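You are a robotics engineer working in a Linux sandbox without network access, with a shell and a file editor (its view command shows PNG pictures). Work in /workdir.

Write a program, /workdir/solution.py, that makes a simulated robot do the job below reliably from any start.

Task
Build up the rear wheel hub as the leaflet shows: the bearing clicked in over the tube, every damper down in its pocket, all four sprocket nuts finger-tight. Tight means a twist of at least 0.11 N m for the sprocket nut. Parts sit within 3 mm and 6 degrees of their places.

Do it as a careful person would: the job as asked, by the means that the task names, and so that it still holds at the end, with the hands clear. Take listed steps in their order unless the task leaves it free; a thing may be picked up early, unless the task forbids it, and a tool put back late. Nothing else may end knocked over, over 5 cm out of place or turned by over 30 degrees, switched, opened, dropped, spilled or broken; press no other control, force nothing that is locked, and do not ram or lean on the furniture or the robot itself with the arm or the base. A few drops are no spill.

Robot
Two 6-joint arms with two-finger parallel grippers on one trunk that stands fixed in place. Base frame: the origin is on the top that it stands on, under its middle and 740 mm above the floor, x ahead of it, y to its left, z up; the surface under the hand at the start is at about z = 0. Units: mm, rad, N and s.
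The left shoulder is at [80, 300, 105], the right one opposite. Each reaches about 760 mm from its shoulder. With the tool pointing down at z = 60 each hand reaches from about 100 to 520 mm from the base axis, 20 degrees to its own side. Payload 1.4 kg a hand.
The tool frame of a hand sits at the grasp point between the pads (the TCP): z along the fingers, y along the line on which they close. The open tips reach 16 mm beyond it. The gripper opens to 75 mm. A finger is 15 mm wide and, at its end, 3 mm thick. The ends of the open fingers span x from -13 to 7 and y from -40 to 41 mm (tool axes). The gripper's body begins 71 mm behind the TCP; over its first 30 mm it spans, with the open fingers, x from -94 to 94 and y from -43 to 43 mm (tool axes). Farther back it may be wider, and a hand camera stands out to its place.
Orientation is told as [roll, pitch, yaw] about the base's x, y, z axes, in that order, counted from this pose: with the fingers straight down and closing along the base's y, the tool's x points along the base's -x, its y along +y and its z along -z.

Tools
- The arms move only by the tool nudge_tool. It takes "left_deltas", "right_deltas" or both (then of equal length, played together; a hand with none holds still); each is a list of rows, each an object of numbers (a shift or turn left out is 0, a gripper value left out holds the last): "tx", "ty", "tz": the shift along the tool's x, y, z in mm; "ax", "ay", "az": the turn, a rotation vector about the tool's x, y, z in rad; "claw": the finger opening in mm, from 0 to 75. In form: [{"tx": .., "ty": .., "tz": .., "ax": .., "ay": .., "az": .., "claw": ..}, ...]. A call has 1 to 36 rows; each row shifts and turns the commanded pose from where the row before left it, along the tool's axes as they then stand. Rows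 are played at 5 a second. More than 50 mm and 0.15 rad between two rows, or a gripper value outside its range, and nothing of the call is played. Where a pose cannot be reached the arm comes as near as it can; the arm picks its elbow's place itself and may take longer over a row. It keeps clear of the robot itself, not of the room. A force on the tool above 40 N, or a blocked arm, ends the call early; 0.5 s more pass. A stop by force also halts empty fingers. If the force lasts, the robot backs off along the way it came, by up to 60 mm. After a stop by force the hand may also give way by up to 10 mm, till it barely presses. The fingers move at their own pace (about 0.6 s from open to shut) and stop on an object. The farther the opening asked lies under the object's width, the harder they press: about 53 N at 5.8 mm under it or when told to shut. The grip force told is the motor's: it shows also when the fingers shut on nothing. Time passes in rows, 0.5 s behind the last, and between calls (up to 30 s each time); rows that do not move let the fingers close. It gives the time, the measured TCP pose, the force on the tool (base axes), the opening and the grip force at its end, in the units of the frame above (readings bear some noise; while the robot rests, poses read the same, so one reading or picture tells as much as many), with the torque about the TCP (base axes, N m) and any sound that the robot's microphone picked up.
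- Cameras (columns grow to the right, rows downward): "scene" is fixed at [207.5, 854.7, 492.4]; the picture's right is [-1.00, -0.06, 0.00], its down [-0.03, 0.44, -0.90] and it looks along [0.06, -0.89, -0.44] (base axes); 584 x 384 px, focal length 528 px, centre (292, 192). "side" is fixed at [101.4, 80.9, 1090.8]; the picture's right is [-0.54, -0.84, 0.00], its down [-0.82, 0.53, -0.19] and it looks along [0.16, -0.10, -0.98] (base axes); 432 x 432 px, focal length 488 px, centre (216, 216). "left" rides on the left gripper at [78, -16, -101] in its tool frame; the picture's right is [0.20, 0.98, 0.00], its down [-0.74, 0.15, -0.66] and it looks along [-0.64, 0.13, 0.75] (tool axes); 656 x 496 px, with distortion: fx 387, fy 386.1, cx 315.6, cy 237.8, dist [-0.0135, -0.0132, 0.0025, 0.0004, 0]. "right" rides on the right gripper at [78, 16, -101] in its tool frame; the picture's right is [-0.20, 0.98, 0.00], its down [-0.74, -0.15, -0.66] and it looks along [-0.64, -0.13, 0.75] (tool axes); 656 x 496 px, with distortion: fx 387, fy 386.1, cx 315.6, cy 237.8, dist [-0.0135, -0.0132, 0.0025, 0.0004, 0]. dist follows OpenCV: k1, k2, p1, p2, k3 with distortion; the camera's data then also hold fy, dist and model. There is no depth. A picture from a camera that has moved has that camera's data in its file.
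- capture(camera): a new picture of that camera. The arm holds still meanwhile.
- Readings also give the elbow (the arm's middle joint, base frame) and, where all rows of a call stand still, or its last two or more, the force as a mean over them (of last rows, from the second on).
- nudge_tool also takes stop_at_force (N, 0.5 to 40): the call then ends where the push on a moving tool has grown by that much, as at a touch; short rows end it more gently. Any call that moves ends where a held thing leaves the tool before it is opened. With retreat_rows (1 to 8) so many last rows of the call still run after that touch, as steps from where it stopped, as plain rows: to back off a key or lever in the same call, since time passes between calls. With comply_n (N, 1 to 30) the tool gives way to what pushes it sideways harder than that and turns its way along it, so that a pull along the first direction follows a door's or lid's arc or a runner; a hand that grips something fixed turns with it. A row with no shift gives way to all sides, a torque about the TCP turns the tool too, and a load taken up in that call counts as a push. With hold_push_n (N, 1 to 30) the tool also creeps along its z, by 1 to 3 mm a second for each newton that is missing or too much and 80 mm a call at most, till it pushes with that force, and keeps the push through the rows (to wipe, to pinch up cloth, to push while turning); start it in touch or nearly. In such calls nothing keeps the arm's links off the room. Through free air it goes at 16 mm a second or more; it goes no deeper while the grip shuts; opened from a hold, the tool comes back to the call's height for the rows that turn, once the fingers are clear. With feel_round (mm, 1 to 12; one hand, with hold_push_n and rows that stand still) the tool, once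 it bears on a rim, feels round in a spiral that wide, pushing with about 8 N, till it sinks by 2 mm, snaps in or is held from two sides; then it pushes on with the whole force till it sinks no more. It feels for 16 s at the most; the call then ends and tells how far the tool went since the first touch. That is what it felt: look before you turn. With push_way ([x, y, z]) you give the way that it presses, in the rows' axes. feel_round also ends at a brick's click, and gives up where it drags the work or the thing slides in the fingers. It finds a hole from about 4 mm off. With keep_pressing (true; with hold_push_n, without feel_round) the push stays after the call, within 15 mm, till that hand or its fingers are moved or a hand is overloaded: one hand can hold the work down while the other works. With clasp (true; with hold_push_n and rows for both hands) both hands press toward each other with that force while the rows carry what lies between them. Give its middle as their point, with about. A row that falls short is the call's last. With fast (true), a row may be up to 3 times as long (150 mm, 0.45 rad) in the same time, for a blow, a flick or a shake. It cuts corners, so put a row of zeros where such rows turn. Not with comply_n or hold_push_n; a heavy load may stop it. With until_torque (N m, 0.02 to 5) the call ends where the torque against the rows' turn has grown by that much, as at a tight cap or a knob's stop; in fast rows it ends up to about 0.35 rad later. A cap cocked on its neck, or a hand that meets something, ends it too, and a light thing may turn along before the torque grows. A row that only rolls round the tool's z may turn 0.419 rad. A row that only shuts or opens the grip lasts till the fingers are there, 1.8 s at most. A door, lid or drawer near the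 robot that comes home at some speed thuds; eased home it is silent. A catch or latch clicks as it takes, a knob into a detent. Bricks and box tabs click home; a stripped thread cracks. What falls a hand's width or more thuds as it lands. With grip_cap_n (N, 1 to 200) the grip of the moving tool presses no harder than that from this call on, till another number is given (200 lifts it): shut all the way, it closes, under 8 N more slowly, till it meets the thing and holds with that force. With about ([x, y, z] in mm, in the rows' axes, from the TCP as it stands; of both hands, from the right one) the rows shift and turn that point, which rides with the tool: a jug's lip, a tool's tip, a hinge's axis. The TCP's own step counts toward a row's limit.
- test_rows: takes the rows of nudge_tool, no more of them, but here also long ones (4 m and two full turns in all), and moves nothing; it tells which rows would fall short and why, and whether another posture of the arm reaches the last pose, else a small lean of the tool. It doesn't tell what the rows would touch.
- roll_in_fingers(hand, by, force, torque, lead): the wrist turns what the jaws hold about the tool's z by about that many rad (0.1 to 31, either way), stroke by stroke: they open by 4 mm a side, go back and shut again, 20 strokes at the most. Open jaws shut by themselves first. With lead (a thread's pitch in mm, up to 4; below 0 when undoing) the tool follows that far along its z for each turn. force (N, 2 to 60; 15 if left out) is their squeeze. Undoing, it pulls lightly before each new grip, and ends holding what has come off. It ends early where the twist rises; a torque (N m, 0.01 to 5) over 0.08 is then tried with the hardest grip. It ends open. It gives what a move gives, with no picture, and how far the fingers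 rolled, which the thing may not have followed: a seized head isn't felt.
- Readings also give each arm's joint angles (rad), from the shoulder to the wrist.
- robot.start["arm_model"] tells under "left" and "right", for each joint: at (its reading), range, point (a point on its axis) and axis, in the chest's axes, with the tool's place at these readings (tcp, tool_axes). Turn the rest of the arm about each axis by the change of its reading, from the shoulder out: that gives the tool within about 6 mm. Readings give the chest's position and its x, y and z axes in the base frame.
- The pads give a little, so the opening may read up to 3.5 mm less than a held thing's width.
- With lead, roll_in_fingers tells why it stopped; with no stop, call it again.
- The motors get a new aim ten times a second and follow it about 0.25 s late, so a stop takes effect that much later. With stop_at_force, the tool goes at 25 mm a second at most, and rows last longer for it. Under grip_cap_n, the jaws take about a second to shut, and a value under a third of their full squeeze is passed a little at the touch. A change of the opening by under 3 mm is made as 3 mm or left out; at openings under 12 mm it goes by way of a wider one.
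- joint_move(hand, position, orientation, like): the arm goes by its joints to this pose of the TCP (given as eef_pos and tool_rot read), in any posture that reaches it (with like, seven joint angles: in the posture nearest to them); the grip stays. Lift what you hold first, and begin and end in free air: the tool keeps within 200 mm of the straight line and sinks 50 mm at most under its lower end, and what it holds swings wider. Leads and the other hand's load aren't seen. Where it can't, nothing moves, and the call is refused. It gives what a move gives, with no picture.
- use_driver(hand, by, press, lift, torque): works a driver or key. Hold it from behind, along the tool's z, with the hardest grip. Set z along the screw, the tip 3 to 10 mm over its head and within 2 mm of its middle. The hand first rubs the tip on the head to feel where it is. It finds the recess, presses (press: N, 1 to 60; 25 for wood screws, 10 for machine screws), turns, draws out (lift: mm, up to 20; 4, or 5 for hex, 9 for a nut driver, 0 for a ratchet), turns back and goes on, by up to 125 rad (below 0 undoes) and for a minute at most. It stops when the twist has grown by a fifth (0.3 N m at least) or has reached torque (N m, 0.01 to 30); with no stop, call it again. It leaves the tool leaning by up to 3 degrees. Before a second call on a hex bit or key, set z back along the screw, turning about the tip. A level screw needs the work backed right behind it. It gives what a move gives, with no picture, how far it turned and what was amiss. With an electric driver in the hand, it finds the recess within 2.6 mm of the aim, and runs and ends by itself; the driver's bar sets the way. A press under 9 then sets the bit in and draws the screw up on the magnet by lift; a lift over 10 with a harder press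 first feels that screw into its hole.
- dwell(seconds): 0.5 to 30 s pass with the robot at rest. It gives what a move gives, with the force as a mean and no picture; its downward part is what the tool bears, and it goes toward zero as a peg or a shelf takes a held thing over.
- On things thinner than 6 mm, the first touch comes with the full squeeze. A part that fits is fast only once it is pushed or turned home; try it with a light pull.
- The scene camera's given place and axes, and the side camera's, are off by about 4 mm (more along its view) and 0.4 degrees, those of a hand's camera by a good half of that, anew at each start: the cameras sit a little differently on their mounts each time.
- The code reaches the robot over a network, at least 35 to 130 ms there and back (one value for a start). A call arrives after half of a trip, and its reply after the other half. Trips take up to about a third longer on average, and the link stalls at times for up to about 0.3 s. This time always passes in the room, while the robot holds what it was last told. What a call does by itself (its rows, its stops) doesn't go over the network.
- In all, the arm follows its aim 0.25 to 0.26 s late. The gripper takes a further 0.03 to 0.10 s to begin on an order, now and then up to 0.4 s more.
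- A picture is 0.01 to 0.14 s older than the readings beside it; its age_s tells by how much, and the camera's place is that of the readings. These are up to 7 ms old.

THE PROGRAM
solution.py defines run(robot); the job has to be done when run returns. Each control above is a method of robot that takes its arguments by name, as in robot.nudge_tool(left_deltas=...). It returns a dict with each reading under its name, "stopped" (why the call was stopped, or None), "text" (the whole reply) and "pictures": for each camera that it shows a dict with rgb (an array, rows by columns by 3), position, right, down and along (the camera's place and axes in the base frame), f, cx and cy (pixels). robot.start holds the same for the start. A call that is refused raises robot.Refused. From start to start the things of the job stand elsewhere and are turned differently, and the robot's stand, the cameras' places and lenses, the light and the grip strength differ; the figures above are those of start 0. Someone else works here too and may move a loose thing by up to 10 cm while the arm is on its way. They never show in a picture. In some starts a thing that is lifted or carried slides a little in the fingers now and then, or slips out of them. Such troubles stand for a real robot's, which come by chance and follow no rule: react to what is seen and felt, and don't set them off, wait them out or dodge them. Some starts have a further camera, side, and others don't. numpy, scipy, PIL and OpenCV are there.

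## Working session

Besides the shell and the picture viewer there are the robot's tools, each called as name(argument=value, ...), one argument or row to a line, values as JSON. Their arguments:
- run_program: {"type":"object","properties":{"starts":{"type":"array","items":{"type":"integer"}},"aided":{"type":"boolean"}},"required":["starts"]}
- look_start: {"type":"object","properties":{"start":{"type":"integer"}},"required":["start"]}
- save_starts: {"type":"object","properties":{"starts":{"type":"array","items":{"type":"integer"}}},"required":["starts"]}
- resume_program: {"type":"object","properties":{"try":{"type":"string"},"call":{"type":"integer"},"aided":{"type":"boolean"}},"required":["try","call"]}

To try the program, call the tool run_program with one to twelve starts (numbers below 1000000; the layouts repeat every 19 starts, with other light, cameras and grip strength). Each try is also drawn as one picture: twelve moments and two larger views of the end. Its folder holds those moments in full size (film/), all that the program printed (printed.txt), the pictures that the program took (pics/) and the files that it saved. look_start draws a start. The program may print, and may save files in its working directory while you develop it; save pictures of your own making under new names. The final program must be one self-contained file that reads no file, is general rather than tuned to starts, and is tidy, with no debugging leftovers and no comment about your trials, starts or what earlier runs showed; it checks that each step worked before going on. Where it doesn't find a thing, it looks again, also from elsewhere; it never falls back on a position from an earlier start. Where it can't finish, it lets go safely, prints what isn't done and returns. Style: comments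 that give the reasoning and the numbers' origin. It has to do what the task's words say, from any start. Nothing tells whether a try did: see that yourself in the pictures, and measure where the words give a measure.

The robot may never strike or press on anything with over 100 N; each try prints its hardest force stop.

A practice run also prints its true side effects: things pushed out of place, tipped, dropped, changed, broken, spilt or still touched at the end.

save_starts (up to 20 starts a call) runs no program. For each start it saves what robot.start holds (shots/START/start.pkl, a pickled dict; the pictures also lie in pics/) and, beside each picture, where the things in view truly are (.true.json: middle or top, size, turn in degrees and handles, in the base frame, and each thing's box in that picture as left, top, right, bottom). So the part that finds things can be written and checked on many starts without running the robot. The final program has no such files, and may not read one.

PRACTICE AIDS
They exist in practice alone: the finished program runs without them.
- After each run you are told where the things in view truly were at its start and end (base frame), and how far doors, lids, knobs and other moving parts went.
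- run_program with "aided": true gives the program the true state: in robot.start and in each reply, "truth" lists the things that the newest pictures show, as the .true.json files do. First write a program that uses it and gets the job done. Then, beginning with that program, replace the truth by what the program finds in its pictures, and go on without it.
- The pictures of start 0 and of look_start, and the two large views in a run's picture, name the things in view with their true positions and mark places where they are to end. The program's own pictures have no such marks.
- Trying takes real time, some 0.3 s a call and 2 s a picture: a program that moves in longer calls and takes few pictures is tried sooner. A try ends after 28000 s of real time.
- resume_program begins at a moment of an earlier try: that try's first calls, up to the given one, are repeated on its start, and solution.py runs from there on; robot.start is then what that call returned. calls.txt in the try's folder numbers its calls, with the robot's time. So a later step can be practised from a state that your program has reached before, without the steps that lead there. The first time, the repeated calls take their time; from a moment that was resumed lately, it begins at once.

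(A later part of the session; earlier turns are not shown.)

```bash
cd /workdir && cat src/70_hands.py src/40_arm.py
```

```text
# ---------------------------------------------------------------- going about and looking

# Joint angles of the right arm from which its camera covers its half of the table; mirrored for the left.
SURVEY = np.array([[-0.1, -0.2, 1.76, 1.4, -0.42, 1.86], [0.12, -0.46, 1.98, 1.41, -0.45, 1.93],
                   [0.06, -0.33, 1.89, 1.41, 0.46, -1.03], [0.64, 0.39, 1.14, 1.12, 0.47, -1.77],
                   [0.71, 0.24, 1.29, 1.32, 0.45, -1.88], [0.0, -0.74, 1.97, 1.41, 0.17, -1.19],
                   [-0.35, -0.55, 2.02, 1.41, 0.46, -1.76]])
PARK = np.array([-0.35, -0.55, 1.9, 1.4, 0, 0])
LOOKOUT_RANGE = [-0.9, -0.8, 0.6, 0.8, -0.6, -1.95], [1.3, 0.9, 2.3, 1.47, 0.6, 1.95]
CELLS = np.array([[x, y, BOARD_TOP] for x in range(130, 551, 35) for y in range(-520, 521, 40)])  # the table within reach
FLEX = 0.3  # the joints give 2.2 N/mm and the links 7 N/mm: for each mm of lag that is read, the links bend by this


class Stuck(Exception):
    """The job can't be finished."""


def own(arm, q):
    return q * [-arm.side, 1, 1, 1, -arm.side, -arm.side]


def in_axes(pose, spread):
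    """The covariance in world axes of six deviations about and along a pose's own axes."""
    axes = np.kron(np.eye(2), pose[:3, :3])
    return axes @ np.diag(np.square(spread)) @ axes.T


def closeness(eyes, points):
    """From 0 to 1. A nut is plain to see from within 260 mm and 40 degrees of straight above."""
    distance = np.linalg.norm(points - eyes, axis=-1)
    return np.minimum(1, 260 / distance) ** 3 * np.minimum(1, (eyes - points)[..., 2] / distance / 0.75) ** 2


def sharpness(view, points):
    """How well a view shows each point and 20 mm around it, from 0 to 1."""
    return view.shows(points[:, None] + ring_points(20, 0, 6)).mean(1) ** 2 * closeness(place(view.pose), points)


class Eyes:
    """Knows what is where, and keeps that up to date."""

    def __init__(self, robot):
        self.room, self.arms = Room(), [Arm(robot, "right"), Arm(robot, "left")]
        self.samples = {}  # a view of each arm with its fingers open
        self.lost = []  # things that weren't where they were expected
        self.ghosts = []  # parts that seemed to be there from afar, and weren't from near

    # ---- going about

    def travel(self, arm, goal, opening=None):
        for other in self.arms:
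            if other is not arm:
                self.park(other)
        self.go(arm, goal, opening)

    def go(self, arm, goal, opening=None):
        arm.bias = np.zeros(3)
        for corners in islice(self.room.routes(arm, goal, max(arm.opening, opening or 0)), 8):
            path = np.vstack([arm.goal, arm.filled(corners), goal])
            arm.trim = np.zeros(6)
            if arm.can_play(path):
                arm.play(path, None if opening is None else {max(0, len(path) - 4): opening})
                return arm.find_command()
        arm.barred.append(goal)
        raise Trouble("the %s hand has no clear way" % arm.name)

    def park(self, arm):
        if np.abs(arm.goal - own(arm, PARK)).max() > 0.05:
            self.go(arm, own(arm, PARK))

    # ---- finding things

    def survey(self, wanted):
        """Calibrates both arms, and finds everything. Until then the hands stay over 150 mm up."""
        room, views = self.room, []
        for arm in self.arms:
            arm.play(arm.filled([own(arm, PARK)]), {0: OPEN})
        for swing in (0.0, 0.12, -0.12):
            for arm in self.arms:
                for q in own(arm, SURVEY + [swing, 0, 0, 0, 0, 0]):
                    arm.play(arm.filled([q]))
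                    views.append(arm.look())
                arm.play(arm.filled([own(arm, PARK)]))
                arm.fingers, self.samples[arm] = find_fingers(arm, [view.picture for view in views[-len(SURVEY):]]), views[-1]
            landmarks = calibrate(Calibration(self.arms), views)
            if len(landmarks) == 4:
                break
        else:
            raise Stuck("the board, the hub, the carrier and the sprocket aren't all to be seen")
        room.furnish(landmarks)
        room.things += find_leaflet([view.behind(room.besides(room.board, room.mat)) for view in views], room.board)
        wanted = [kind for kind in wanted if kind in RESTS]
        room.things += find_parts(views, views, room.board, room.mat, room.besides(), wanted)
        note([(thing.kind.name, thing.middle.round(), int(tilt_of(thing.pose) / DEG)) for thing in room.things])
        self.seek(list((Counter(wanted) - Counter(thing.kind for thing in room.things)).elements()), views=views)

    def look_out(self, points, need, screens):
        """Takes a free hand to where its camera shows the most of the points that need a look."""
        options = []
        for arm in (arm for arm in self.arms if not arm.held):
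            q = own(arm, self.room.chance.uniform(*LOOKOUT_RANGE, (5000, 6)))
            tools = arm.tool_at(q)
            # 105 mm clears what else lies about the table.
            q = q[(tools[:, 2, 3] > 105) & (tools[:, 2, 3] < 240) & (tools[:, 2, 2] < -0.65) & (tools[:, 0, 3] > 120)]
            cameras = arm.camera_at(q)
            x, y, z = np.moveaxis(apply(inverse(cameras), points), -1, 0)
            merit = ((np.abs(x) < 0.65 * z) & (np.abs(y + 0.2 * z) < 0.3 * z)) * closeness(place(cameras)[:, None], points) @ need
            q = q[np.argsort(-merit)[:60]]
            for joints in q[self.room.clearance(arm, q, OPEN) > 25][:20]:
                options.append((sharpness(self.samples[arm].taken_from(joints).behind(screens), points) @ need, arm, joints))
        for _, arm, joints in sorted(options, key=lambda option: -option[0])[:6]:
            try:
                self.travel(arm, joints, OPEN)
                return arm.look()
            except Trouble:
                if arm.reply["stopped"]:
                    raise
        raise Trouble("there is no place to look from")

    def look_at(self, point):
        """A view of a point on the assembly, from where a hand is if that will do."""
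        for arm in self.arms:
            view = self.samples[arm].taken_from(arm.joints).behind([])
            if arm.opening > 70 and view.framed(view.pixels(point[None]))[0] and np.linalg.norm(place(view.pose) - point) < 250:
                return arm.look()
        return self.look_out(point[None], np.ones(1), self.room.besides(*self.room.assembly))

    def seek(self, wanted, near=None, views=()):
        """Looks from ever new places until a thing of each wanted kind is found, first around a point."""
        room, wanted, views = self.room, list(wanted), list(views)
        need = np.ones(len(CELLS)) if near is None else 0.02 + np.exp(-(np.linalg.norm((CELLS - near)[:, :2], axis=1) / 110) ** 2)
        base_lost = room.base.kind in wanted
        for view in views if wanted else []:
            need *= 1 - 0.8 * sharpness(view.behind(room.besides()), CELLS)
        for look in range(22):
            if wanted and near is not None and near[2] > 45 and not base_lost:
                self.seek_on_top(wanted, near, look)
            if not wanted:
                break
            known = room.besides(*(room.assembly if base_lost else []))
            view = self.look_out(CELLS, need, known).behind(known)
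            views.append(view)
            need *= 1 - 0.85 * sharpness(view, CELLS)
            levels = [room.base.level] if base_lost else [BOARD_TOP, FEET[SPROCKET], 0.0]
            found = [big_thing_in(view, kind, levels) for kind in wanted if kind not in RESTS]
            # One miss from near may be the near view's fault; two at one place aren't, unless the part is nowhere else.
            ghosts = [ghost for ghost in self.ghosts if sum(np.linalg.norm(ghost.middle - other.middle) < 12 for other in self.ghosts) > 1]
            ghosts = ghosts if look < 8 else []
            small = [kind for kind in wanted if kind in RESTS]
            found += find_parts([view], views[-6:], room.board, room.mat, known + ghosts, small, True) if small else []
            note("  seek", [kind.name for kind in wanted], view.arm.name, place(view.pose).round(), [(one.kind.name, one.middle.round(), int(tilt_of(one.pose) / DEG)) for one in found if one])
            note("view", view, *[one for one in found if one])
            for thing in filter(None, found):
                wanted.remove(thing.kind)
                if thing.kind is room.base.kind:
                    room.move_assembly(aligned(thing.kind, thing.pose, room.base.pose))
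                else:
                    room.things.append(thing)

    def seek_on_top(self, wanted, near, look):
        """Looks on the big things for a part that fell from near: at once on one that lay below, and later on each in turn."""
        room = self.room
        stands = sorted([room.base] + room.loose(CARRIER, SPROCKET), key=lambda thing: np.linalg.norm((thing.middle - near)[:2]))
        below = np.linalg.norm((stands[0].middle - near)[:2]) < 100
        if look % 2 == 0 and (below or look > 2):
            stand = stands[0 if look < 6 else look // 2 % len(stands)]
            top = apply(stand.pose, ring_points(55, DECKS[stand.kind], 8))
            part = fallen_on(self.look_out(top, np.ones(len(top)), []), wanted[0], stand, room.things)
            if part:
                room.things.append(part)
                wanted.pop(0)

    def lose(self, thing, why):
        """Marks a thing to be sought, and gives the step up for now."""
        self.lost.append(thing)
        if thing is not self.room.base:
            self.room.things.remove(thing)
        raise Trouble("the %s %s" % (thing.kind.name, why))

    # ---- seeing from near

    def heed_board(self, view, point):
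        """Shifts the arm's model to suit the board's edge near a point. A finger may have a millimetre to spare there."""
        board = self.room.board
        edges = BOARD_RIM[::3][np.linalg.norm(apply(board.pose, BOARD_RIM[::3, :3]) - point, axis=1) < 90]
        if abs(beyond_board(board, point)) < 40 and len(edges):
            shape = Shape([edges])
            start = slid(shape, board.pose, view.behind(self.room.besides()), 14, 1.5)[1]
            fit = Fit(shape, start, [view], [1e-4, 1e-4, 1e-4, 3, 3, 0.05], (5, 3, 2), board.pose)
            if fit.share > 0.5 and fit.count > 12:
                view.arm.bias = view.arm.bias + place(board.pose) - place(fit.pose)
            note("  board", round(fit.share, 2), round(fit.count), view.arm.bias)

    def see_part(self, part, view):
        """Brings a loose part's pose up to date."""
        kind, shape, board = part.kind, part.kind.shape, self.room.board
        self.heed_board(view, part.middle)
        view.behind(self.room.besides(part))
        if kind in RESTS:
            seen = polished([part], [view], board)
            if not seen or seen.contrast < 0.66:
                # Some sides of a part show few edges, so what was seen from other sides isn't given up lightly.
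                other = polished(sightings_at(view, part.middle, [kind], board, True)[:2], [view], board)
                note("   other", seen and (round(seen.score), round(seen.contrast, 2)), other and (round(other.score), round(other.contrast, 2), int(tilt_of(other.pose) / DEG)))
                seen = other if not seen or other and other.score > 1.3 * max(seen.score, 0) + 10 else seen
            note("  see", kind.name, seen and (round(seen.score), round(seen.contrast, 2), seen.flat, difference(seen.pose, part.pose) * [57, 57, 57, 1, 1, 1], "z", seen.pose[2, 3]))
            note("view", view, seen or part)
            if not seen or seen.contrast < 0.46 or not looks_like(kind, seen.pose, view):
                self.ghosts.append(part)
                self.lose(part, "isn't where it was")
            part.pose, part.flat = seen.pose, seen.flat
        else:
            expected, give = (levelled(part.pose, part.level), 0.003) if part.flat else (part.pose, 0.05)
            fit = Fit(shape, slid(shape, part.pose, view, 14, 1.5)[1], [view], [give, give, 0.05, 5, 5, 1.5], (4, 3, 2, 2), expected)
            note("  see", kind.name, fit.share, fit.count, difference(fit.pose, part.pose) * [57, 57, 57, 1, 1, 1])
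            note("view", view, Thing(kind, fit.pose))
            if fit.share < 0.55:
                self.lose(part, "isn't where it was")
            part.pose = fit.pose

    def see_held(self, plan, view, doubt=0.6):
        """Brings the pose of the part in the fingers up to date. It may have tipped about the pads, or slid.

        doubt: 1 just after the grasp, and less later, or the picture's bias in distance would add up.
        """
        arm, part, shape = plan.arm, plan.part, plan.part.kind.shape
        view.behind(self.room.assembly)

        def fitted(tips, reach, spread):
            poses = [view.tool @ about(plan.grip.pad, turn(Y, tip * DEG)) @ arm.hold for tip in tips]
            starts = [slid(shape, pose, view, reach, reach / 16 + 0.5, level=False)[1] for pose in poses]
            return likeliest(shape, starts, view, in_axes(view.tool, spread), poses)

        fit = fitted([0], 8, [0.02, 0.05, 0.05, 2 * doubt, 0.55, 0.7 * doubt])
        if fit.contrast < 0.62 or fit.share < 0.5:
            wide = fitted([0, -5, 5, -10, 10, -17, 17, -26, 26], 24, [0.05, 0.08, 0.1, 3, 1, 2.5])
            note("  wide", round(fit.share, 2), round(fit.score), round(fit.contrast, 2), "->", round(wide.share, 2), round(wide.score), round(wide.contrast, 2))
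            # Over a seat a false fit can borrow the seat's edges, but it finds no larger share of the part's.
            if wide.score > 1.2 * fit.score + 10 and wide.share > fit.share + 0.08 and wide.contrast > min(0.6, fit.contrast + 0.15):
                fit = wide
        note("  held", part.kind.name, round(fit.share, 2), round(fit.score), round(fit.contrast, 2), difference(inverse(view.tool) @ fit.pose, arm.hold) * [57, 57, 57, 1, 1, 1], arm.opening)
        note("view", view, Thing(part.kind, fit.pose))
        if fit.contrast < (0.35 if shape.dark else 0.42):
            raise Trouble("the %s doesn't show in the fingers" % part.kind.name)
        part.pose, arm.hold = fit.pose, rigid(inverse(view.tool) @ fit.pose)

    def fit_base(self, view, flex=0.0):
        """Where the base shows. flex: how far the arm is bent up by a touch, which its readings don't tell."""
        room, base = self.room, self.room.base
        view.behind(room.besides(*room.assembly[:room.assembly.index(base) + 1]))
        expected = shift(z=-flex) @ levelled(base.pose, base.level)
        give, shape, last = 0.003 + 0.008 * abs(flex), base.kind.shape, shift(z=-flex) @ base.pose
        # A carrier in the fingers hides nearly all of the hub; what little shows can't tell that it has gone.
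        plain = len(view.edges_of(shape, last)) > 24
        for reach in (8, 24) if plain else (2,):
            start = slid(shape, last, view, reach, reach / 16 + 0.5)[1]
            fit = Fit(shape, start, [view], [give, give, 0.03, 3, 3, 0.7 + abs(flex)], (4, 3, 2, 2), expected)
< truncated lines 258-281 >
....1, 0.1, 0.05, 2, 2, 3])
            note("  cocked?", round(fit.share, 2), round(fit.score), round(fit.contrast, 2), "->", round(free.share, 2), round(free.score), round(free.contrast, 2))
            fit = free if free.score > 1.3 * fit.score + 15 else fit
        high, tilt = (apply(fit.pose, part.kind.middle) - apply(home, part.kind.middle))[2], tilt_of(inverse(home) @ fit.pose)
        note("  seated", part.kind.name, round(fit.share, 2), round(fit.score), round(fit.contrast, 2), "high", float(high), "tilt", float(tilt / DEG), difference(fit.pose, home)[3:5])
        note("view", view, Thing(part.kind, fit.pose))
        if fit.contrast < 0.5:
            return None, None
        part.pose = fit.pose
        return high, tilt

    def nut_depth(self, plan, guess):
        """How far a nut has gone down its stud, or None. On the stud's axis the picture tells it to 0.2 mm."""
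        view = plan.arm.look()
        self.see_base(view)
        mouth = self.room.base.pose @ plan.end
        poses = [mouth @ shift(z=-guess - more) @ turn(Z, yaw * DEG) for more in (-2, -0.7, 0.7, 2) for yaw in (0, 20, 40)]
        fit = likeliest(NUT.shape, poses, view.behind([]), [0.01, 0.01, 0.2, 0.2, 0.2, 1.5])
        depth = place(mouth)[2] - place(fit.pose)[2]
        note("  nut depth", float(depth), "guess", float(guess), round(fit.share, 2), round(fit.contrast, 2), plan.arm.opening, plan.arm.twist)
        note("view", view, Thing(NUT, fit.pose))
        return depth if fit.contrast > 0.56 else None
# ---------------------------------------------------------------- the arms
# The readings are some degrees and up to 20 mm off. An arm's errors are modelled as a shift and a turn of
# its base, an offset in each joint, sag under the links' weight, and a shift and a turn of the camera.
# All poses outside this class are true ones, in a frame in which the table is level at z = 0.

ERROR_SPREAD = np.repeat([0.02, 15.0, 0.05, 0.02, 0.006, 2.5], [3, 3, 6, 3, 3, 3])
ROW_SHIFT, ROW_TURN = 40.0, 0.14  # nudge_tool allows 50 mm and 0.15 rad in a row


class Trouble(Exception):
    """Something didn't go as planned; the step goes on from a new look."""


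def step_pose(step):
    return moved(np.eye(4), step)


def weight_moments(q):
    """What the shoulder, the elbow and the wrist bear, in kg m, from rough guesses of the links' masses."""
    wrist = 0.016 + 0.16 * np.sin(q[..., 1:4].sum(-1))
    elbow = wrist + 0.4 * np.sin(q[..., 1] + q[..., 2] - FOREARM_BEND)
    return np.stack([elbow + 0.74 * np.sin(q[..., 1]), elbow, wrist], -1)


class Arm:
    def __init__(self, robot, name):
        self.robot, self.name, self.side = robot, name, 1 if name == "left" else -1
        self.take(robot.start)
        self.aim, self.trim, self.goal = self.told, np.zeros(6), self.joints
        self.mount = inverse(self.told) @ camera_pose(robot.start["pictures"][name])
        self.fingers = inverse(self.mount)  # the tool's pose in the camera's frame
        self.errors = np.zeros(len(ERROR_SPREAD))
        self.bias = np.zeros(3)  # a further shift that holds only where the hand now is
        self.held, self.hold = None, None  # the thing in the fingers, and its pose in the tool's frame
        self.heard_click = False
        self.barred = []  # joint angles that the robot wouldn't go to

    def take(self, reply):
        self.reply = reply
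        self.told = shift(*reply[self.name + "_eef_pos"])
        self.told[:3, :3] = Rotation.from_euler("xyz", reply[self.name + "_tool_rot"]).as_matrix() @ TOOL_DOWN[:3, :3]
        self.joints = backward(self.side, self.told)
        self.opening, self.twist = reply[self.name + "_gripper_width"], reply[self.name + "_ft_torque"][2]

    # ---- the model

    def footing(self, errors):
        return shift(*arm_base(self.side) + self.bias) @ step_pose(errors[:6]) @ shift(*-arm_base(self.side))

    @staticmethod
    def slack(q, errors):
        slack = np.zeros_like(q) + errors[6:12]
        slack[..., 1:4] += errors[12:15] * weight_moments(q)
        return slack

    def camera_at(self, q, errors=None):
        errors = self.errors if errors is None else errors
        return self.footing(errors) @ forward(self.side, q + self.slack(q, errors)) @ step_pose(errors[15:]) @ self.mount

    def tool_at(self, q):
        return self.camera_at(q) @ self.fingers

    def links(self, q):
        return apply(self.footing(self.errors), arm_points(self.side, q + self.slack(q, self.errors)))

    def joints_for(self, tool):
        hand = step_pose(self.errors[15:]) @ self.mount @ self.fingers
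        true = q = backward(self.side, inverse(self.footing(self.errors)) @ tool @ inverse(hand))
        for _ in range(3):
            q = true - self.slack(q, self.errors)
        # A stretched elbow stands for "out of reach", whatever its offset.
        q[..., 2] = np.where(true[..., 2] < LOWER[2] - 0.05, true[..., 2], q[..., 2])
        return q

    @property
    def tool(self):
        return self.tool_at(self.joints)

    @property
    def wanted(self):
        """The tool pose that the last move was meant to end in."""
        return self.tool_at(self.goal)

    @property
    def lag(self):
        """How far the tool stays above that pose, as it does when something holds it up."""
        return self.tool[2, 3] - self.wanted[2, 3]

    def raise_hold(self, rise):
        """Takes the held part to be higher by rise, along the camera's line of sight. Returns that shift."""
        ray = place(self.hold) - place(inverse(self.fingers))
        step = ray * rise / (self.tool[2, :3] @ ray)
        self.hold = shift(*step) @ self.hold
        return self.tool[:3, :3] @ step

    def leeway(self, q):
        """The joints' room, but none near angles that are barred."""
        return joint_room(q) * (np.abs(q[..., None, :] - np.reshape(self.barred, (-1, 6))).max(-1) > 0.2).all(-1)

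    # ---- moving

    def rows_to(self, path):
        poses = np.array([self.aim] + [moved(pose, self.trim) for pose in forward(self.side, path)])
        steps = inverse(poses[:-1]) @ poses[1:]
        values = np.c_[place(steps), rotvec(steps)].tolist()
        return [dict(zip(("tx", "ty", "tz", "ax", "ay", "az"), row)) for row in values], poses[1:]

    def filled(self, corners, step=ROW_SHIFT):
        """Joint angles from the present goal through the corners, a row apart."""
        path = [self.goal]
        for corner in corners:
            fine = np.linspace(path[-1], corner, 61)
            moves = difference(forward(self.side, fine[1:]), forward(self.side, fine[:-1]))
            size = np.maximum(np.linalg.norm(moves[:, :3], axis=1) / ROW_TURN, np.linalg.norm(moves[:, 3:], axis=1) / step)
            along = np.r_[0, np.cumsum(size + 1e-9)]
            marks = np.linspace(0, along[-1], int(along[-1]) + 2)[1:]
            path += list(np.stack([np.interp(marks, along, joint) for joint in fine.T], 1))
        return np.array(path[1:])

    def play(self, path, claws=None, **options):
        """Plays one row for each set of joint angles. claws maps row numbers to openings.

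        Returns False if it ended early at the torque asked for.
        """
        rows, poses = self.rows_to(path)
        for number, claw in (claws or {}).items():
            rows[number]["claw"] = float(np.clip(claw, 0, OPEN))
        for first in range(0, len(rows), 36):
            try:
                self.take(self.robot.nudge_tool(**{self.name + "_deltas": rows[first:first + 36]}, **options))
            except self.robot.Refused as refusal:
                raise Trouble(str(refusal))
            last = min(first + 36, len(rows)) - 1
            self.aim, self.goal = poses[last], path[last]
            self.heard_click |= "snap" in self.reply["text"]
            if self.reply["stopped"] or "out of reach" in self.reply["text"]:
                self.anchor()
                if "torque grew" in self.reply["text"]:
                    return False
                self.barred.append(self.joints)
                raise Trouble(self.reply["stopped"] or "the %s hand can't get there" % self.name)
        return True

    def anchor(self):
        """After a stop, the robot's command lies about where the tool is."""
        self.aim, self.trim, self.goal = self.told, np.zeros(6), self.joints

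    def can_play(self, path):
        """Asks the robot, which knows its own body better than the room's model does."""
        rows = self.rows_to(path[::-1][::len(path) // 37 + 1][::-1])[0]
        try:
            return "every row is in reach" in self.robot.test_rows(**{self.name + "_deltas": rows})["text"]
        except self.robot.Refused:
            return False

    def line(self, tool, step=15.0):
        """Joint angles along the straight way from the wanted pose to another."""
        start = self.wanted
        move = difference(tool, start)
        count = int(max(np.linalg.norm(move[:3]) / (0.9 * ROW_TURN), np.linalg.norm(move[3:]) / step)) + 1
        return self.joints_for(np.array([moved(start, move * (k + 1) / count) for k in range(count)]))

    def glide(self, tool, step=15.0, **options):
        self.play(self.line(tool, step), **options)

    def set_claw(self, opening, **options):
        self.play(np.array([self.goal] * 2), {0: opening}, **options)

    def back_off(self, tool):
        """Glides toward a pose as far as the joints allow, and gains what then lacks of its height by the shoulder."""
        path = self.line(tool, 7.0)
        path = np.vstack([self.goal, path[np.cumprod(joint_room(path) > min(0.02, joint_room(self.goal))).astype(bool)]])
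        swings = lifted(path[-1], np.arange(1, 16)[:, None] * 0.018)
        self.play(np.vstack([path, swings[self.tool_at(swings)[:, 2, 3] < tool[2, 3] + 3]])[int(len(path) > 1):])

    def find_command(self):
        """The robot's command is known only as a sum of steps. In free air the tool rests within 0.5 degrees and 4 mm of it."""
        off = difference(self.told, self.aim).reshape(2, 3)
        sizes = np.linalg.norm(off, axis=1) + 1e-9
        self.aim = moved(self.aim, (off * (1 - 0.7 * np.minimum([0.5 * DEG, 4.0] / sizes, 1))[:, None]).ravel())

    def take_up_lag(self):
        """Shifts the commands from now on by as much as the tool trails them in free air."""
        self.trim[3:] = place(self.aim) - place(self.told)

    def settle(self, within=0.8):
        """Trims the command until the tool is where it is wanted. The joints stick by up to a millimetre."""
        for _ in range(3):
            error = difference(forward(self.side, self.goal), self.told)
            if np.linalg.norm(error[3:5]) < within and abs(error[5]) < 2 * within:
                return
            self.trim = self.trim + 0.7 * error
            self.play(self.goal[None])

    def look(self):
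        picture = self.robot.capture(camera=self.name)["pictures"][self.name]
        self.told = camera_pose(picture) @ inverse(self.mount)
        self.joints = backward(self.side, self.told)
        return HandView(self, picture)


class HandView(View):
    def __init__(self, arm, picture):
        super().__init__(picture, None)
        self.arm, self.joints, self.picture = arm, arm.joints, picture
        self.finger_solids = finger_solids(arm.opening)
        self.behind([])

    def behind(self, things):
        """Brings the camera's pose up to date, and counts the fingers and these things as in the way."""
        self.pose = self.arm.camera_at(self.joints)
        self.tool = self.pose @ self.arm.fingers
        self.hide_behind([(self.finger_solids, self.tool)] + [(thing.kind.screen, thing.pose) for thing in things])
        self.seams = np.vstack([np.zeros((0, 2, 3))] + [apply(thing.pose, thing.kind.seams) for thing in things])
        return self

    def taken_from(self, joints):
        """The view as it would be from other joint angles, for telling what it would show."""
        other = copy.copy(self)
        other.joints = joints
        return other


class Calibration:
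    """Both arms' errors, from sightings of things that stand level at a known height."""

    def __init__(self, arms):
        self.arms, self.sightings = arms, []

    def add(self, view, landmark, fit, blur=1.0):
        # What the model leaves unexplained: about 0.1 degrees and 0.4 mm at the tool, times blur.
        lever = np.eye(6)
        lever[3:, :3] = np.cross(np.eye(3), place(fit.pose) - place(view.tool)).T
        noise = lever @ np.diag(np.repeat([0.1 * DEG * blur, 0.4 * blur], 3) ** 2) @ lever.T
        weight = np.linalg.solve(np.eye(6) + fit.information @ noise, fit.information)
        root = np.linalg.cholesky((weight + weight.T) / 2 + 1e-8 * np.eye(6)).T
        self.sightings.append((view.arm, view.joints, landmark, inverse(view.pose) @ fit.pose, root))

    def solve(self):
        """Also shifts and turns the landmarks on their levels. Returns each sighting's misfit."""
        arms, joints, marks, seen, roots = zip(*self.sightings)
        joints, seen, roots = np.array(joints), np.array(seen), np.array(roots)
        landmarks, count = list(dict.fromkeys(marks)), len(ERROR_SPREAD)
        which, starts = np.array([landmarks.index(mark) for mark in marks]), np.array([mark.pose for mark in landmarks])
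        owned = [np.array([owner is arm for owner in arms]) for arm in self.arms]
        spread = np.r_[ERROR_SPREAD, ERROR_SPREAD, np.tile([50.0, 50.0, 0.5], len(landmarks))]

        def landmark_poses(values):
            x, y, yaw = values[2 * count:].reshape(-1, 3).T
            return shift(x, y) @ starts @ turn(Z, yaw)

        def misfits(values):
            cameras = np.zeros_like(seen)
            for k, (arm, own) in enumerate(zip(self.arms, owned)):
                if own.any():
                    cameras[own] = arm.camera_at(joints[own], values[k * count:(k + 1) * count])
            return np.einsum("nij,nj->ni", roots, difference(cameras @ seen, landmark_poses(values)[which]))

        values = np.r_[self.arms[0].errors, self.arms[1].errors, np.zeros(3 * len(landmarks))]
        for _ in range(6):
            errors = misfits(values)
            rates = np.stack([(misfits(values + 1e-3 * step) - errors) / 1e-3 for step in np.diag(spread)], -1)
            # Cauchy weights, so that a false sighting or a thing that was moved does no harm.
            sizes = (errors ** 2).sum(1)
            weights = 1 / np.sqrt(1 + sizes / max(12.0, np.median(sizes)))
            rates, errors = (rates * weights[:, None, None]).reshape(-1, len(values)), (errors * weights[:, None]).ravel()
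            values -= spread * np.linalg.solve(rates.T @ rates + np.eye(len(values)), rates.T @ errors + values / spread)
        for k, arm in enumerate(self.arms):
            arm.errors = values[k * count:(k + 1) * count]
        for landmark, pose in zip(landmarks, landmark_poses(values)):
            landmark.pose = pose
        return np.linalg.norm(misfits(values), axis=1)
```

```bash
cd /workdir && cat src/10_frames.py src/60_room.py
```

```text
import copy
from collections import Counter
from functools import lru_cache
from itertools import islice

import cv2
import numpy as np
from scipy.spatial import ConvexHull
from scipy.spatial.transform import Rotation

X, Y, Z = np.eye(3)
DEG = np.pi / 180


# ---------------------------------------------------------------- poses
# A pose is a 4 x 4 matrix in mm. All of these also take stacks of them.

def shift(x=0.0, y=0.0, z=0.0):
    x, y, z = np.broadcast_arrays(x, y, z)
    pose = np.zeros(x.shape + (4, 4)) + np.eye(4)
    pose[..., :3, 3] = np.stack([x, y, z], -1)
    return pose


def turn(axis, angle=1.0):
    """The turn by the rotation vector axis * angle."""
    vector = np.asarray(axis, float) * np.asarray(angle, float)[..., None]
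    pose = np.zeros(vector.shape[:-1] + (4, 4)) + np.eye(4)
    pose[..., :3, :3] = Rotation.from_rotvec(vector.reshape(-1, 3)).as_matrix().reshape(vector.shape + (3,))
    return pose


def inverse(pose):
    back = np.zeros_like(pose) + np.eye(4)
    back[..., :3, :3] = np.swapaxes(pose[..., :3, :3], -1, -2)
    back[..., :3, 3] = -np.einsum("...ij,...i->...j", pose[..., :3, :3], pose[..., :3, 3])
    return back


def apply(pose, points):
    points = np.asarray(points, float)
    if pose.ndim == 2:
        return points @ pose[:3, :3].T + pose[:3, 3]
    return points @ np.swapaxes(pose[..., :3, :3], -1, -2) + pose[..., None, :3, 3]


def place(pose):
    return pose[..., :3, 3]


def rotvec(pose):
    matrices = pose[..., :3, :3]
    return Rotation.from_matrix(matrices.reshape(-1, 3, 3)).as_rotvec().reshape(matrices.shape[:-1])


def rigid(pose):
    """The pose rid of rounding errors, which would grow threefold with each use of inverse in a loop."""
    return shift(*place(pose)) @ turn(rotvec(pose))


def moved(pose, step):
    """The pose turned about its own origin by step[:3] and shifted by step[3:], both in world axes."""
    result = turn(step[:3]) @ pose
    result[:3, 3] = place(pose) + step[3:]
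    return result


def about(point, turning):
    """A turn about the origin, made about a point instead."""
    return shift(*point) @ turning @ shift(*-point)


def difference(pose, other):
    """The step that moves other to pose."""
    return np.concatenate([rotvec(pose @ inverse(other)), place(pose) - place(other)], -1)


def unit(vectors):
    return vectors / (np.linalg.norm(vectors, axis=-1, keepdims=True) + 1e-12)


def tilt_of(pose):
    return np.arccos(np.clip(pose[..., 2, 2], -1, 1))


def yaw_of(pose):
    return np.arctan2(pose[..., 1, 0] - pose[..., 0, 1], pose[..., 0, 0] + pose[..., 1, 1])


def wrap(angle, period=2 * np.pi):
    return (angle + period / 2) % period - period / 2


# ---------------------------------------------------------------- kinematics
# Lengths and limits are those of robot.start["arm_model"]. Six angles serve both arms:
# base yaw, shoulder, elbow, wrist pitch, wrist sway (0 = straight) and roll.

UPPER_ARM, FOREARM, FOREARM_BEND, WRIST_LINK = 264.0, 252.24, 0.2402, 74.1
SHOULDER_OUT, WRIST_TO_TCP = 20.0, np.array([44.0, 0.0, 166.2])
LOWER = np.array([-2.58, -1.535, 0.42, -1.535, -1.535, -2.059])  # the elbow is kept from stretching out
UPPER = np.array([2.58, 2.059, 3.054, 1.535, 1.535, 2.059])
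TOOL_DOWN = np.diag([-1.0, 1.0, -1.0, 1.0])


def arm_base(side):
    return np.array([60.0, 300.0 * side, 105.0])


def arm_points(side, q):
    """The shoulder, the elbow, the wrist's pitch joint and the wrist's middle."""
    upper, fore, wrist = q[..., 1], q[..., 1] + q[..., 2] - FOREARM_BEND, q[..., 1:4].sum(-1)
    angles = np.stack([0 * upper + np.pi / 2, upper, fore, wrist], -1)
    lengths = np.array([SHOULDER_OUT, UPPER_ARM, FOREARM, WRIST_LINK])
    out, up = np.cumsum(lengths * np.sin(angles), -1), np.cumsum(lengths * np.cos(angles), -1)
    return arm_base(side) + np.stack([out * np.cos(q[..., :1]), out * np.sin(q[..., :1]), up], -1)


def forward(side, q):
    pose = turn(Z, q[..., 0]) @ turn(Y, q[..., 1:4].sum(-1) - np.pi) @ turn(X, q[..., 4]) @ turn(Z, q[..., 5])
    pose = pose @ TOOL_DOWN
    pose[..., :3, 3] = arm_points(side, q)[..., 3, :] + pose[..., :3, :3] @ WRIST_TO_TCP
    return pose


def backward(side, pose):
    """The joint angles for a tool pose. Out of reach the elbow comes out stretched, which LOWER rules out."""
    wrist = place(pose) - pose[..., :3, :3] @ WRIST_TO_TCP - arm_base(side)
    yaw = np.arctan2(wrist[..., 1], wrist[..., 0])
    rest = turn(Z, -yaw) @ pose @ TOOL_DOWN
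    sway = -np.arcsin(np.clip(rest[..., 1, 2], -1, 1))
    pitch = np.arctan2(rest[..., 0, 2], rest[..., 2, 2]) + np.pi
    roll = np.arctan2(rest[..., 1, 0], rest[..., 1, 1])
    out = np.hypot(wrist[..., 0], wrist[..., 1]) - SHOULDER_OUT - WRIST_LINK * np.sin(pitch)
    up = wrist[..., 2] - WRIST_LINK * np.cos(pitch)
    bend = np.arccos(np.clip((out ** 2 + up ** 2 - UPPER_ARM ** 2 - FOREARM ** 2) / (2 * UPPER_ARM * FOREARM), -1, 1))
    shoulder = np.arctan2(out, up) - np.arctan2(FOREARM * np.sin(bend), UPPER_ARM + FOREARM * np.cos(bend))
    elbow = bend + FOREARM_BEND
    return np.stack([yaw, shoulder, elbow, pitch - shoulder - elbow, sway, roll], -1)


def lifted(q, angle):
    """The arm swung up about its shoulder. That works where the wrist's limit keeps a level hand from rising."""
    return np.maximum(q - angle * np.eye(6)[1], [-9, -1.0, -9, -9, -9, -9])


def joint_room(q):
    """How far the nearest joint is from its limit, in rad; below zero the pose can't be reached."""
    return np.minimum(q - LOWER, UPPER - q).min(-1)


# ---------------------------------------------------------------- keeping clear of things

FAR = 45.0  # gaps beyond this aren't told apart
TRAVEL_GAP = 18.0  # the arm cuts corners and sags by about a centimetre
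TRAVEL_FLOOR = 42.0  # with that gap, above the tallest loose part, wherever someone may have put it


class Room:
    """All that is known to stand on the table."""

    def __init__(self):
        self.things = [Thing(STAND, np.eye(4))]
        self.board = self.mat = None
        self.assembly = []  # the hub and what is on it, from below
        self.base = None  # the topmost big thing of the assembly, which takes the next part
        self.chance = np.random.default_rng(0)

    def furnish(self, landmarks):
        """Takes in the big things, and what goes with them."""
        self.board, self.base = landmarks[BOARD], landmarks[HUB]
        square = turn(Z, yaw_of(self.board.pose))
        self.mat = Thing(MAT, shift(*place(self.base.pose)[:2]) @ square)
        bars = Thing(BARS, shift(*place(landmarks[SPROCKET].pose)[:2], BOARD_TOP) @ square)
        self.things += [*landmarks.values(), self.mat, bars, Thing(SURROUNDINGS, self.board.pose)]
        self.assembly.append(self.base)

    def besides(self, *these):
        return [thing for thing in self.things if thing not in these]

    def loose(self, *kinds):
        return [thing for thing in self.besides(*self.assembly) if thing.kind in kinds]

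    def move_assembly(self, pose):
        change = rigid(pose @ inverse(self.base.pose))
        for thing in self.assembly:
            thing.pose = change @ thing.pose

    def gaps(self, points, without=(), floor=0.0):
        flat = points.reshape(-1, 3)
        gaps = np.minimum(flat[:, 2] - floor, 2 * FAR)
        for thing in self.besides(*without):
            corners = apply(thing.pose, thing.kind.points)
            near = np.flatnonzero(((flat > corners.min(0) - 2 * FAR) & (flat < corners.max(0) + 2 * FAR)).all(1))
            local = apply(inverse(thing.pose), flat[near])
            for solid in thing.kind.bulk:
                close = np.linalg.norm(local - solid.middle, axis=1) - solid.radius < gaps[near]
                gaps[near[close]] = np.minimum(gaps[near[close]], solid.distance(local[close]))
        return gaps.reshape(points.shape[:-1])

    def clearance(self, arm, q, opening, without=(), load=None, floor=0.0):
        """The least gap of the hand, the forearm and a load's points, for each set of joint angles."""
        points = hand_points(arm.side, opening)
        # The form is known less well far from the tips: 4 mm less at 100 mm.
        radii = 0.04 * (TIP - points[:, 2])
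        points, radii = np.vstack([points, [-WRIST_TO_TCP[0], 0, -120]]), np.r_[radii, 36]
        if load is not None:
            points, radii = np.vstack([points, load]), np.r_[radii, np.zeros(len(load))]
        shoulder, elbow, pitch, wrist = np.moveaxis(arm.links(q)[..., None, :], -3, 0)
        points = apply(arm.tool_at(q), points)
        gaps = self.gaps(np.concatenate([points, elbow, (elbow + pitch) / 2, pitch, wrist], -2), without, floor)
        # The robot stops its hand 76 mm from the upper arm's middle line.
        along = np.clip(((points - shoulder) * (elbow - shoulder)).sum(-1, keepdims=True) / UPPER_ARM ** 2, 0, 1)
        free = np.linalg.norm(points - shoulder - along * (elbow - shoulder), axis=-1).min(-1) - 80
        return np.minimum(np.minimum(gaps - np.r_[radii, 55, 45, 50, 55], FAR).min(-1), np.where(free > 0, FAR, free))

    def routes(self, arm, goal, opening):
        """Ways by the joints from the arm's present goal to another, the clear and short ones first."""
        load = apply(arm.hold, arm.held.kind.points) if arm.held else None
        start, tight = arm.goal, []
        ways = [[goal]] + [[lifted(start, up), lifted(goal, down), goal] for up, down in SWINGS]
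        ways += [[lifted(start, 0.3), np.r_[start[0], HIGH, start[4:]], np.r_[goal[0], HIGH, goal[4:]], lifted(goal, 0.3), goal]]
        # Where those won't do, the joints take turns in a chance order, or make a detour.
        mixes = start + (goal - start) * self.chance.random((40, 2, 6)).round() + self.chance.normal(0, 0.12, (40, 1, 6))
        ways += [[lifted(start, 0.1), *lifted(np.clip(mix, LOWER + 0.1, UPPER - 0.1), 0.3), lifted(goal, 0.1), goal] for mix in mixes]
        for corners in ways:
            path = np.vstack([start, arm.filled(corners, 14.0)])
            gaps = self.clearance(arm, path, opening, [arm.held], load)
            heights = self.clearance(arm, path, opening, self.things, load, TRAVEL_FLOOR)
            along = np.r_[0, np.cumsum(np.linalg.norm(np.diff(place(forward(arm.side, path)), axis=0), axis=1))]
            # Both ends may be tight, but the way has to open out from them.
            lack = max((np.minimum(np.minimum(has[0] + slope * along, has[-1] + slope * (along[-1] - along)) - 2, TRAVEL_GAP) - has).max()
                       for has, slope in ((gaps, 0.15), (heights, 0.3)))
            if lack <= 0:
                yield corners
            elif gaps.min() > min(gaps[0], gaps[-1], 8) - 2:
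                tight.append((lack, len(tight), corners))
        yield from (corners for _, _, corners in sorted(tight))


SWINGS = sorted(((up, down) for up in (0, 0.12, 0.25, 0.45) for down in (0, 0.12, 0.25, 0.45) if up + down), key=sum)
HIGH = [-0.45, 1.8, 1.35]  # shoulder, elbow and wrist with the tips some 220 mm up
```

```bash
cd /workdir && cat src/65_plans.py
```

```text
# ---------------------------------------------------------------- how to hold a part, and where it goes

class Grip:
    """A way to hold a part, in the part's frame.

    The fingers close on point, along the y axis turned by yaw, and their tips reach overlap beyond it.
    The tool leans by lean about that closing line. slack is how much wider than width they come down.
    endwise: the fingers close along the z axis instead, on the ends of a part that lies on its side.
    """

    def __init__(self, point, yaw, overlap, lean, width, slack=12.0, cost=0.0, endwise=0):
        self.lean, self.width, self.opening = lean * DEG, width, min(width + slack, OPEN)
        facing = turn(Z, yaw * DEG) @ turn(X, endwise * 90 * DEG)
        self.closing = facing[:3, 1]
        self.cost = cost + (lean / 16) ** 2
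        # The pad's middle moves toward -x as the fin widens.
        self.pad = np.array([0.5 - 0.3 * overlap, 0, TIP - overlap])
        self.tool = shift(*point) @ facing @ TOOL_DOWN @ turn(Y, self.lean) @ shift(*-self.pad)

    def as_held(self, hold):
        """The grip as it has turned out."""
        grip = copy.copy(self)
        grip.tool = inverse(hold)
        return grip


def leans(most, step=8):
    return range(-most, most + 1, step)


def damper_grips(height, overlap, leans):
    """Across one block from its inner face to its rim, or along it from the slot to its end."""
    across = [Grip((37.9, 12.8 * side, height), 103 * side + half, overlap, lean, 31.7)
              for side in (1, -1) for half in (0, 180) for lean in leans]
    along = [Grip((41.5, 21.5 * side, height), half, overlap, lean, 31.0, 7.0, 1.5)
             for side in (1, -1) for half in (0, 180) for lean in leans]
    return across + along


# Grips that leave a part's lower end free to enter its seat.
FINE_GRIPS = {
    TUBE: [Grip((0, 0, 38), 0, 5, lean, 19.0) for lean in leans(24)],
    BEARING: [Grip((0, 0, 10), 0, 2.5, lean, 36.6) for lean in leans(16)],
    DAMPER: damper_grips(15, 4, leans(24)),
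    CARRIER: [Grip((0, 0, 30), 0, 4, lean, 50.0) for lean in leans(16, 4)],
    # Through two neighbouring lightening holes, whose nearest edges are 44.6 mm apart; less deep where it lies flat.
    SPROCKET: [Grip((24.05, 24.05, 3), 45 + half, overlap, lean, 48.0, 15.0, cost)
               for overlap, cost in ((2.5, 0), (1.3, 6)) for half in (0, 180) for lean in leans(8, 4)],
    # Leaning back brings the wrist over the nut, so that it can turn farther at a long reach.
    NUT: [Grip((0, 0, 8.5), 0, 4, lean, 12.8) for lean in range(-20, 1, 4)],
    COLLAR: [Grip((0, 0, 20), 0, 4, lean, 21.7) for lean in leans(24)],
}
# Grips from any side, to shift a part or to stand it up.
ANY_LEAN = range(-180, 180, 6)
ROUGH_GRIPS = {
    TUBE: [Grip((0, 0, 28), 0, 3.5, lean, 19.0) for lean in ANY_LEAN],
    BEARING: [Grip((0, 0, 6), 0, 2.5, lean, 36.6) for lean in ANY_LEAN],
    DAMPER: damper_grips(11, 4, ANY_LEAN),
    # The pads may meet a nut's flats (12.8) or its flange (17). Close by the board's edge it is taken by its very top.
    NUT: [Grip((0, 0, 3.5 if abs(lean) > 125 else height), yaw, 2, lean, 15.5, slack, cost) for yaw in (0, 15, 30, 45)
          for height, slack, cost in ((7.5, 10, 0), (11, 5, 10)) for lean in ANY_LEAN],
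    COLLAR: [Grip((0, 0, 14), 0, 3.5, lean, 21.7) for lean in ANY_LEAN],
}
# These only fetch a lying part out of a corner; they can't stand it up.
END_GRIPS = {kind: [Grip(kind.middle, 0, overlap, lean, kind.height, 7, 0, way) for way in (1, -1) for lean in leans(30, 6)]
             for kind, overlap in ((NUT, -0.5), (COLLAR, 1.0), (TUBE, 1.0), (BEARING, 0.0))}
# From how many degrees of tilt a part that is let go rights itself: about half the angle at which it would tip.
RIGHTS_ITSELF = {TUBE: 10, COLLAR: 20, BEARING: 40, DAMPER: 30, NUT: 40}
HOVER = 42.0  # how far back along the tool a part is looked at before it is taken
OVER_MOUTH = 8.0  # how far above its seat's mouth a part has to go straight


def all_round(count):
    return turn(Z, np.arange(count) * 2 * np.pi / count)


def symmetries(kind):
    turns = all_round(kind.folds or 24)
    return np.vstack([turns, turns @ shift(z=kind.height) @ ON_HEAD]) if kind in (TUBE, BEARING, COLLAR) else turns


def fingertips_on(point, opening, halves=(0,)):
    return [Grip(point, half, 0, lean, opening, 0) for half in halves for lean in leans(12, 4)]


class Seat:
    """Where a kind of part goes, in the frame of the base that takes it.

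    mouths:  its poses as it is about to enter; any free one will do. depth: how far it then goes down.
    stages:  how far the fingers are told to bring it, and how far it must then be seen to be in; step by step.
    twist:   by how many degrees it may be turned to find its way.
    presses: ways to set the fingertips on its top.
    """

    def __init__(self, mouths, depth, stages, twist=0, presses=()):
        self.mouths, self.depth, self.stages, self.twist, self.presses = mouths, depth, stages, twist * DEG, presses
        self.entry, self.enough = stages[-1]


SEATS = {
    TUBE: Seat(shift(z=SEAT_FLOOR) @ all_round(24), 44.3, [(9, 6), (20, 14)], 18, fingertips_on((0, 0, 44), 12)),
    BEARING: Seat(shift(z=BOSS_TOP) @ all_round(24), 9.7, [(8, 3)], 18, fingertips_on((0, 0, 12), 24)),
    DAMPER: Seat(shift(z=HUB_HEIGHT) @ all_round(4), 22, [(8.5, 6)], 2, fingertips_on((39, 0, 20), 26, (0, 180))),
    CARRIER: Seat(shift(z=POCKET_FLOOR + 20) @ all_round(4), 14, [(6, 2.6), (15, 11)], 3, fingertips_on((0, 0, CARRIER_BOSS), 38)),
    SPROCKET: Seat(shift(z=STUD_TOP) @ all_round(4), STUD_TOP - CARRIER_DISC, [(6, 2.6), (17, 13)], 1.5, fingertips_on((0, 0, 6), 60)),
    NUT: Seat(shift(*STUDS.T) @ shift(z=STUD_TOP), STUD_TOP - SPROCKET_TOP, [(8.5, 2.4)]),
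    COLLAR: Seat(shift(z=CARRIER_BOSS + 0.2) @ all_round(24), 12.2, [(8, 5), (12.5, 8.5)], 18, fingertips_on((0, 0, 24), 13)),
}
TURN_STEPS = np.arange(120) * 3 * DEG


def able_turns(arm, grip, pose, heights, room):
    """For each of TURN_STEPS, whether the arm can hold a nut turned clockwise by it from a pose."""
    tools = shift(z=np.array(heights)[:, None]) @ pose @ turn(Z, -TURN_STEPS) @ grip.tool
    return joint_room(arm.joints_for(tools)).min(0) > room


class Plan:
    """An arm takes a part with a grip, and brings it to end: a mouth in the base's frame, or a pose on the table."""

    def __init__(self, cost, part, arm, grip, symmetry, end, seats):
        self.cost, self.part, self.arm, self.grip, self.symmetry, self.end, self.seats = cost, part, arm, grip, symmetry, end, seats
        self.seat, self.origin = SEATS[part.kind], part.pose @ symmetry

    def ending(self, cost, end, seats):
        plan = copy.copy(self)
        plan.cost, plan.end, plan.seats = cost, end, seats
        return plan


def cheapest(plans):
    return min((plan for plan in plans if np.isfinite(plan.cost)), key=lambda plan: plan.cost, default=None)


class Planner:
    def __init__(self, room, arms):
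        self.room, self.arms = room, arms
        self.failures = Counter()  # by arm and grip, so that another is tried
        self.daring = 0.0  # mm by which the gaps are taken to be wider, where a part can't be reached otherwise

    def ease(self, arm, stages, opening, part, daring=0.0):
        """A cost for passing through tool poses (stages, options): infinite if out of reach or too near a thing."""
        costs = np.full(stages.shape[1], np.inf)
        # Steeper than 70 degrees the gripper's body would meet the table anyway.
        able = np.flatnonzero(stages[0, :, 2, 2] < -0.34)
        if len(able):
            q = arm.joints_for(stages[:, able])
            room = arm.leeway(q).min(0)
            able, q, room = able[room > 0.04], q[:, room > 0.04], room[room > 0.04]
        if len(able):
            gaps = self.room.clearance(arm, q, opening, [part]) + self.daring + daring
            cost = 0.1 / room + 2 / np.maximum(gaps[0], 0.1) + 8 / np.maximum(gaps[-1], 0.1) + 0.05 * q[0, :, 5] ** 2
            costs[able] = np.where(gaps.min(0) > 0.8, cost, np.inf)
        return costs

    def taking(self, arm, grip, poses, part, daring=0.0):
        tools = poses @ grip.tool
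        costs = self.ease(arm, tools @ shift(z=[[0], [-12], [-HOVER]]), grip.opening, part, daring)
        # Fingers that close on a slope shove the part before they hold it.
        return costs + 3 * tools[:, 2, 1] ** 2 + 2 * tools[:, 2, 0] ** 2 + 1.5 * self.failures[arm, grip]

    def seating(self, arm, grip, part):
        """The easiest free mouth for a part that is held so: (cost, its pose in the base's frame)."""
        seat, base, strokes = SEATS[part.kind], self.room.base.pose, 0.0
        filled = [thing.middle[:2] for thing in self.room.assembly if thing.kind is part.kind]
        mouths = np.array([mouth for mouth in seat.mouths if all(
            np.linalg.norm(apply(base @ mouth, part.kind.middle)[:2] - other) > 20 for other in filled)])
        if part.kind is NUT:
            # A nut starts where the longest clockwise stroke does.
            able = np.array([able_turns(arm, grip, base @ mouth, (-seat.depth, OVER_MOUTH), 0.05) for mouth in mouths])
            steps = np.arange(len(TURN_STEPS))
            runs = np.cumprod(able[:, (steps[:, None] + steps) % len(steps)], axis=2).sum(2)
            mouths = mouths @ turn(Z, -TURN_STEPS[runs.argmax(1)] - 9 * DEG)
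            spans = runs.max(1) * TURN_STEPS[1]
            strokes = np.where(spans > 90 * DEG, 16 / np.maximum(spans, 1) - 4, np.inf)
        deepest = seat.depth if part.kind is NUT else seat.enough
        tools = shift(z=[[-deepest], [OVER_MOUTH]]) @ base @ mouths @ grip.tool
        costs = self.ease(arm, tools, grip.width + 5, part) + grip.cost + strokes
        return costs.min(), mouths[costs.argmin()]

    def direct(self, part):
        """The best plan that brings a part to its seat in one go, or None."""
        plans, turns = [], symmetries(part.kind)
        for arm in self.arms:
            for grip in FINE_GRIPS[part.kind]:
                cost, mouth = self.seating(arm, grip, part)
                if np.isfinite(cost):
                    costs = self.taking(arm, grip, part.pose @ turns, part) + cost
                    plans.append(Plan(costs.min(), part, arm, grip, turns[costs.argmin()], mouth, True))
        return cheapest(plans)

    def relayed(self, part):
        """The best plan that puts a part down elsewhere, more upright or within reach of the other arm, or None."""
        turns = symmetries(part.kind)
        for grips in (FINE_GRIPS[part.kind] + ROUGH_GRIPS.get(part.kind, []), END_GRIPS.get(part.kind, [])):
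            takes = []
            for arm in self.arms:
                own = []
                for grip in grips:
                    costs = self.taking(arm, grip, part.pose @ turns, part)
                    own.append(Plan(costs.min() + 0.15 * grip.cost, part, arm, grip, turns[costs.argmin()], None, False))
                takes += [plan for plan in sorted(own, key=lambda plan: plan.cost)[:4] if np.isfinite(plan.cost)]
            plan = self.putting(part, takes)
            if plan:
                return plan
        return None

    def free_spots(self, part):
        """Level places between the arms with room for a hand around the part, the roomiest first."""
        spots, board = np.array([[x, y, 0.0] for x in range(150, 461, 20) for y in range(-260, 341, 20)]), self.room.board
        radius = np.linalg.norm(part.kind.points[:, :2] - part.kind.middle[:2], axis=1).max()
        outside = beyond_board(board, spots)
        spots[:, 2] = np.where(outside < 0, BOARD_TOP, 0)
        free = np.minimum(self.room.gaps(spots + [0, 0, 8], [part, board], -100), np.abs(outside) + 18) - radius
        merit = np.minimum(free, 45) - 0.08 * np.max([np.linalg.norm(spots - arm_base(side), axis=1) for side in (1, -1)], 0)
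        chosen = []
        for spot in spots[[k for k in np.argsort(-merit) if free[k] > (26 if part.kind in RESTS else 8)]]:
            if all(np.linalg.norm(spot - other) > 50 for other in chosen):
                chosen.append(spot)
        return chosen[:8]

    def putting(self, part, takes):
        """The best of these ways to take a part, with the place to put it down from which it gets on best."""
        kind, yaws, options = part.kind, all_round(24), []
        seatings = [(self.seating(arm, grip, part)[0], arm, grip) for arm in self.arms for grip in FINE_GRIPS[kind]]
        seatings = [one for one in sorted(seatings, key=lambda one: one[0])[:8] if np.isfinite(one[0])]
        # A part that can't be brought upright at once is laid on its side, and stood up in a second go.
        tilts = [*range(0, RIGHTS_ITSELF.get(kind, 0) + 1, 10), *([90, 100] if kind in RESTS else [])]
        for spot in self.free_spots(part) if takes else []:
            upright = np.array([set_on(kind, yaw, *spot) for yaw in yaws])
            onward = np.min([self.taking(arm, grip, upright, part) + cost for cost, arm, grip in seatings] + [np.full(24, 30.0)], 0)
            if kind.folds != 1:
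                onward[:] = np.sort(onward)[4]
            for take in takes:
                ways = [(tilt, turn(take.grip.closing, -np.sign(take.grip.lean) * tilt * DEG)) for tilt in tilts]
                # The last resort is to shift it as it lies.
                for tilt, attitude in (ways if take.grip.closing[2] ** 2 < 0.5 else []) + [(130, turn(rotvec(take.origin)))]:
                    ends = yaws @ set_on(kind, attitude, 0, 0, 0)
                    ends[:, :3, 3] += spot
                    costs = self.ease(take.arm, shift(z=[[0.5], [25]]) @ ends @ take.grip.tool, take.grip.opening, part) + onward
                    if np.isfinite(costs.min()):
                        options.append((costs + take.cost + tilt / 5, ends, take))
                        break
        if not options:
            return None
        costs, ends, take = min(options, key=lambda option: option[0].min())
        extra = self.raising(part, ends) if tilt_of(ends[0]) > 60 * DEG else 0
        return take.ending(costs.min(), ends[(costs + extra).argmin()], False)

    def raising(self, part, poses):
        """For each of these poses on its side, the cost of taking a part so aslant that it can be stood up."""
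        turned = (poses[:, None] @ symmetries(part.kind)).reshape(-1, 4, 4)
        grips = [grip for grip in ROUGH_GRIPS[part.kind] if 50 * DEG < abs(grip.lean) < 62 * DEG]
        costs = np.array([self.taking(arm, grip, turned, part) for arm in self.arms for grip in grips])
        return np.minimum(costs.min(0).reshape(len(poses), -1).min(1), 30)

    def pressing(self, plan):
        """The easiest way to set the fingertips on a part that is home. Its end is that pose of the part."""
        part, plans = plan.part, []
        homes = shift(z=-plan.seat.depth) @ plan.end @ all_round(part.kind.folds or 24)
        for arm in self.arms:
            for grip in plan.seat.presses:
                costs = self.ease(arm, shift(z=[[4], [22]]) @ self.room.base.pose @ homes @ grip.tool, grip.opening, part)
                # A leaning fingertip touches with a corner, off the part's middle.
                cost = costs.min() + 8 * grip.cost + (arm is not plan.arm) + self.failures[arm, grip]
                plans.append(Plan(cost, part, arm, grip, np.eye(4), homes[costs.argmin()], True))
        return cheapest(plans)
```

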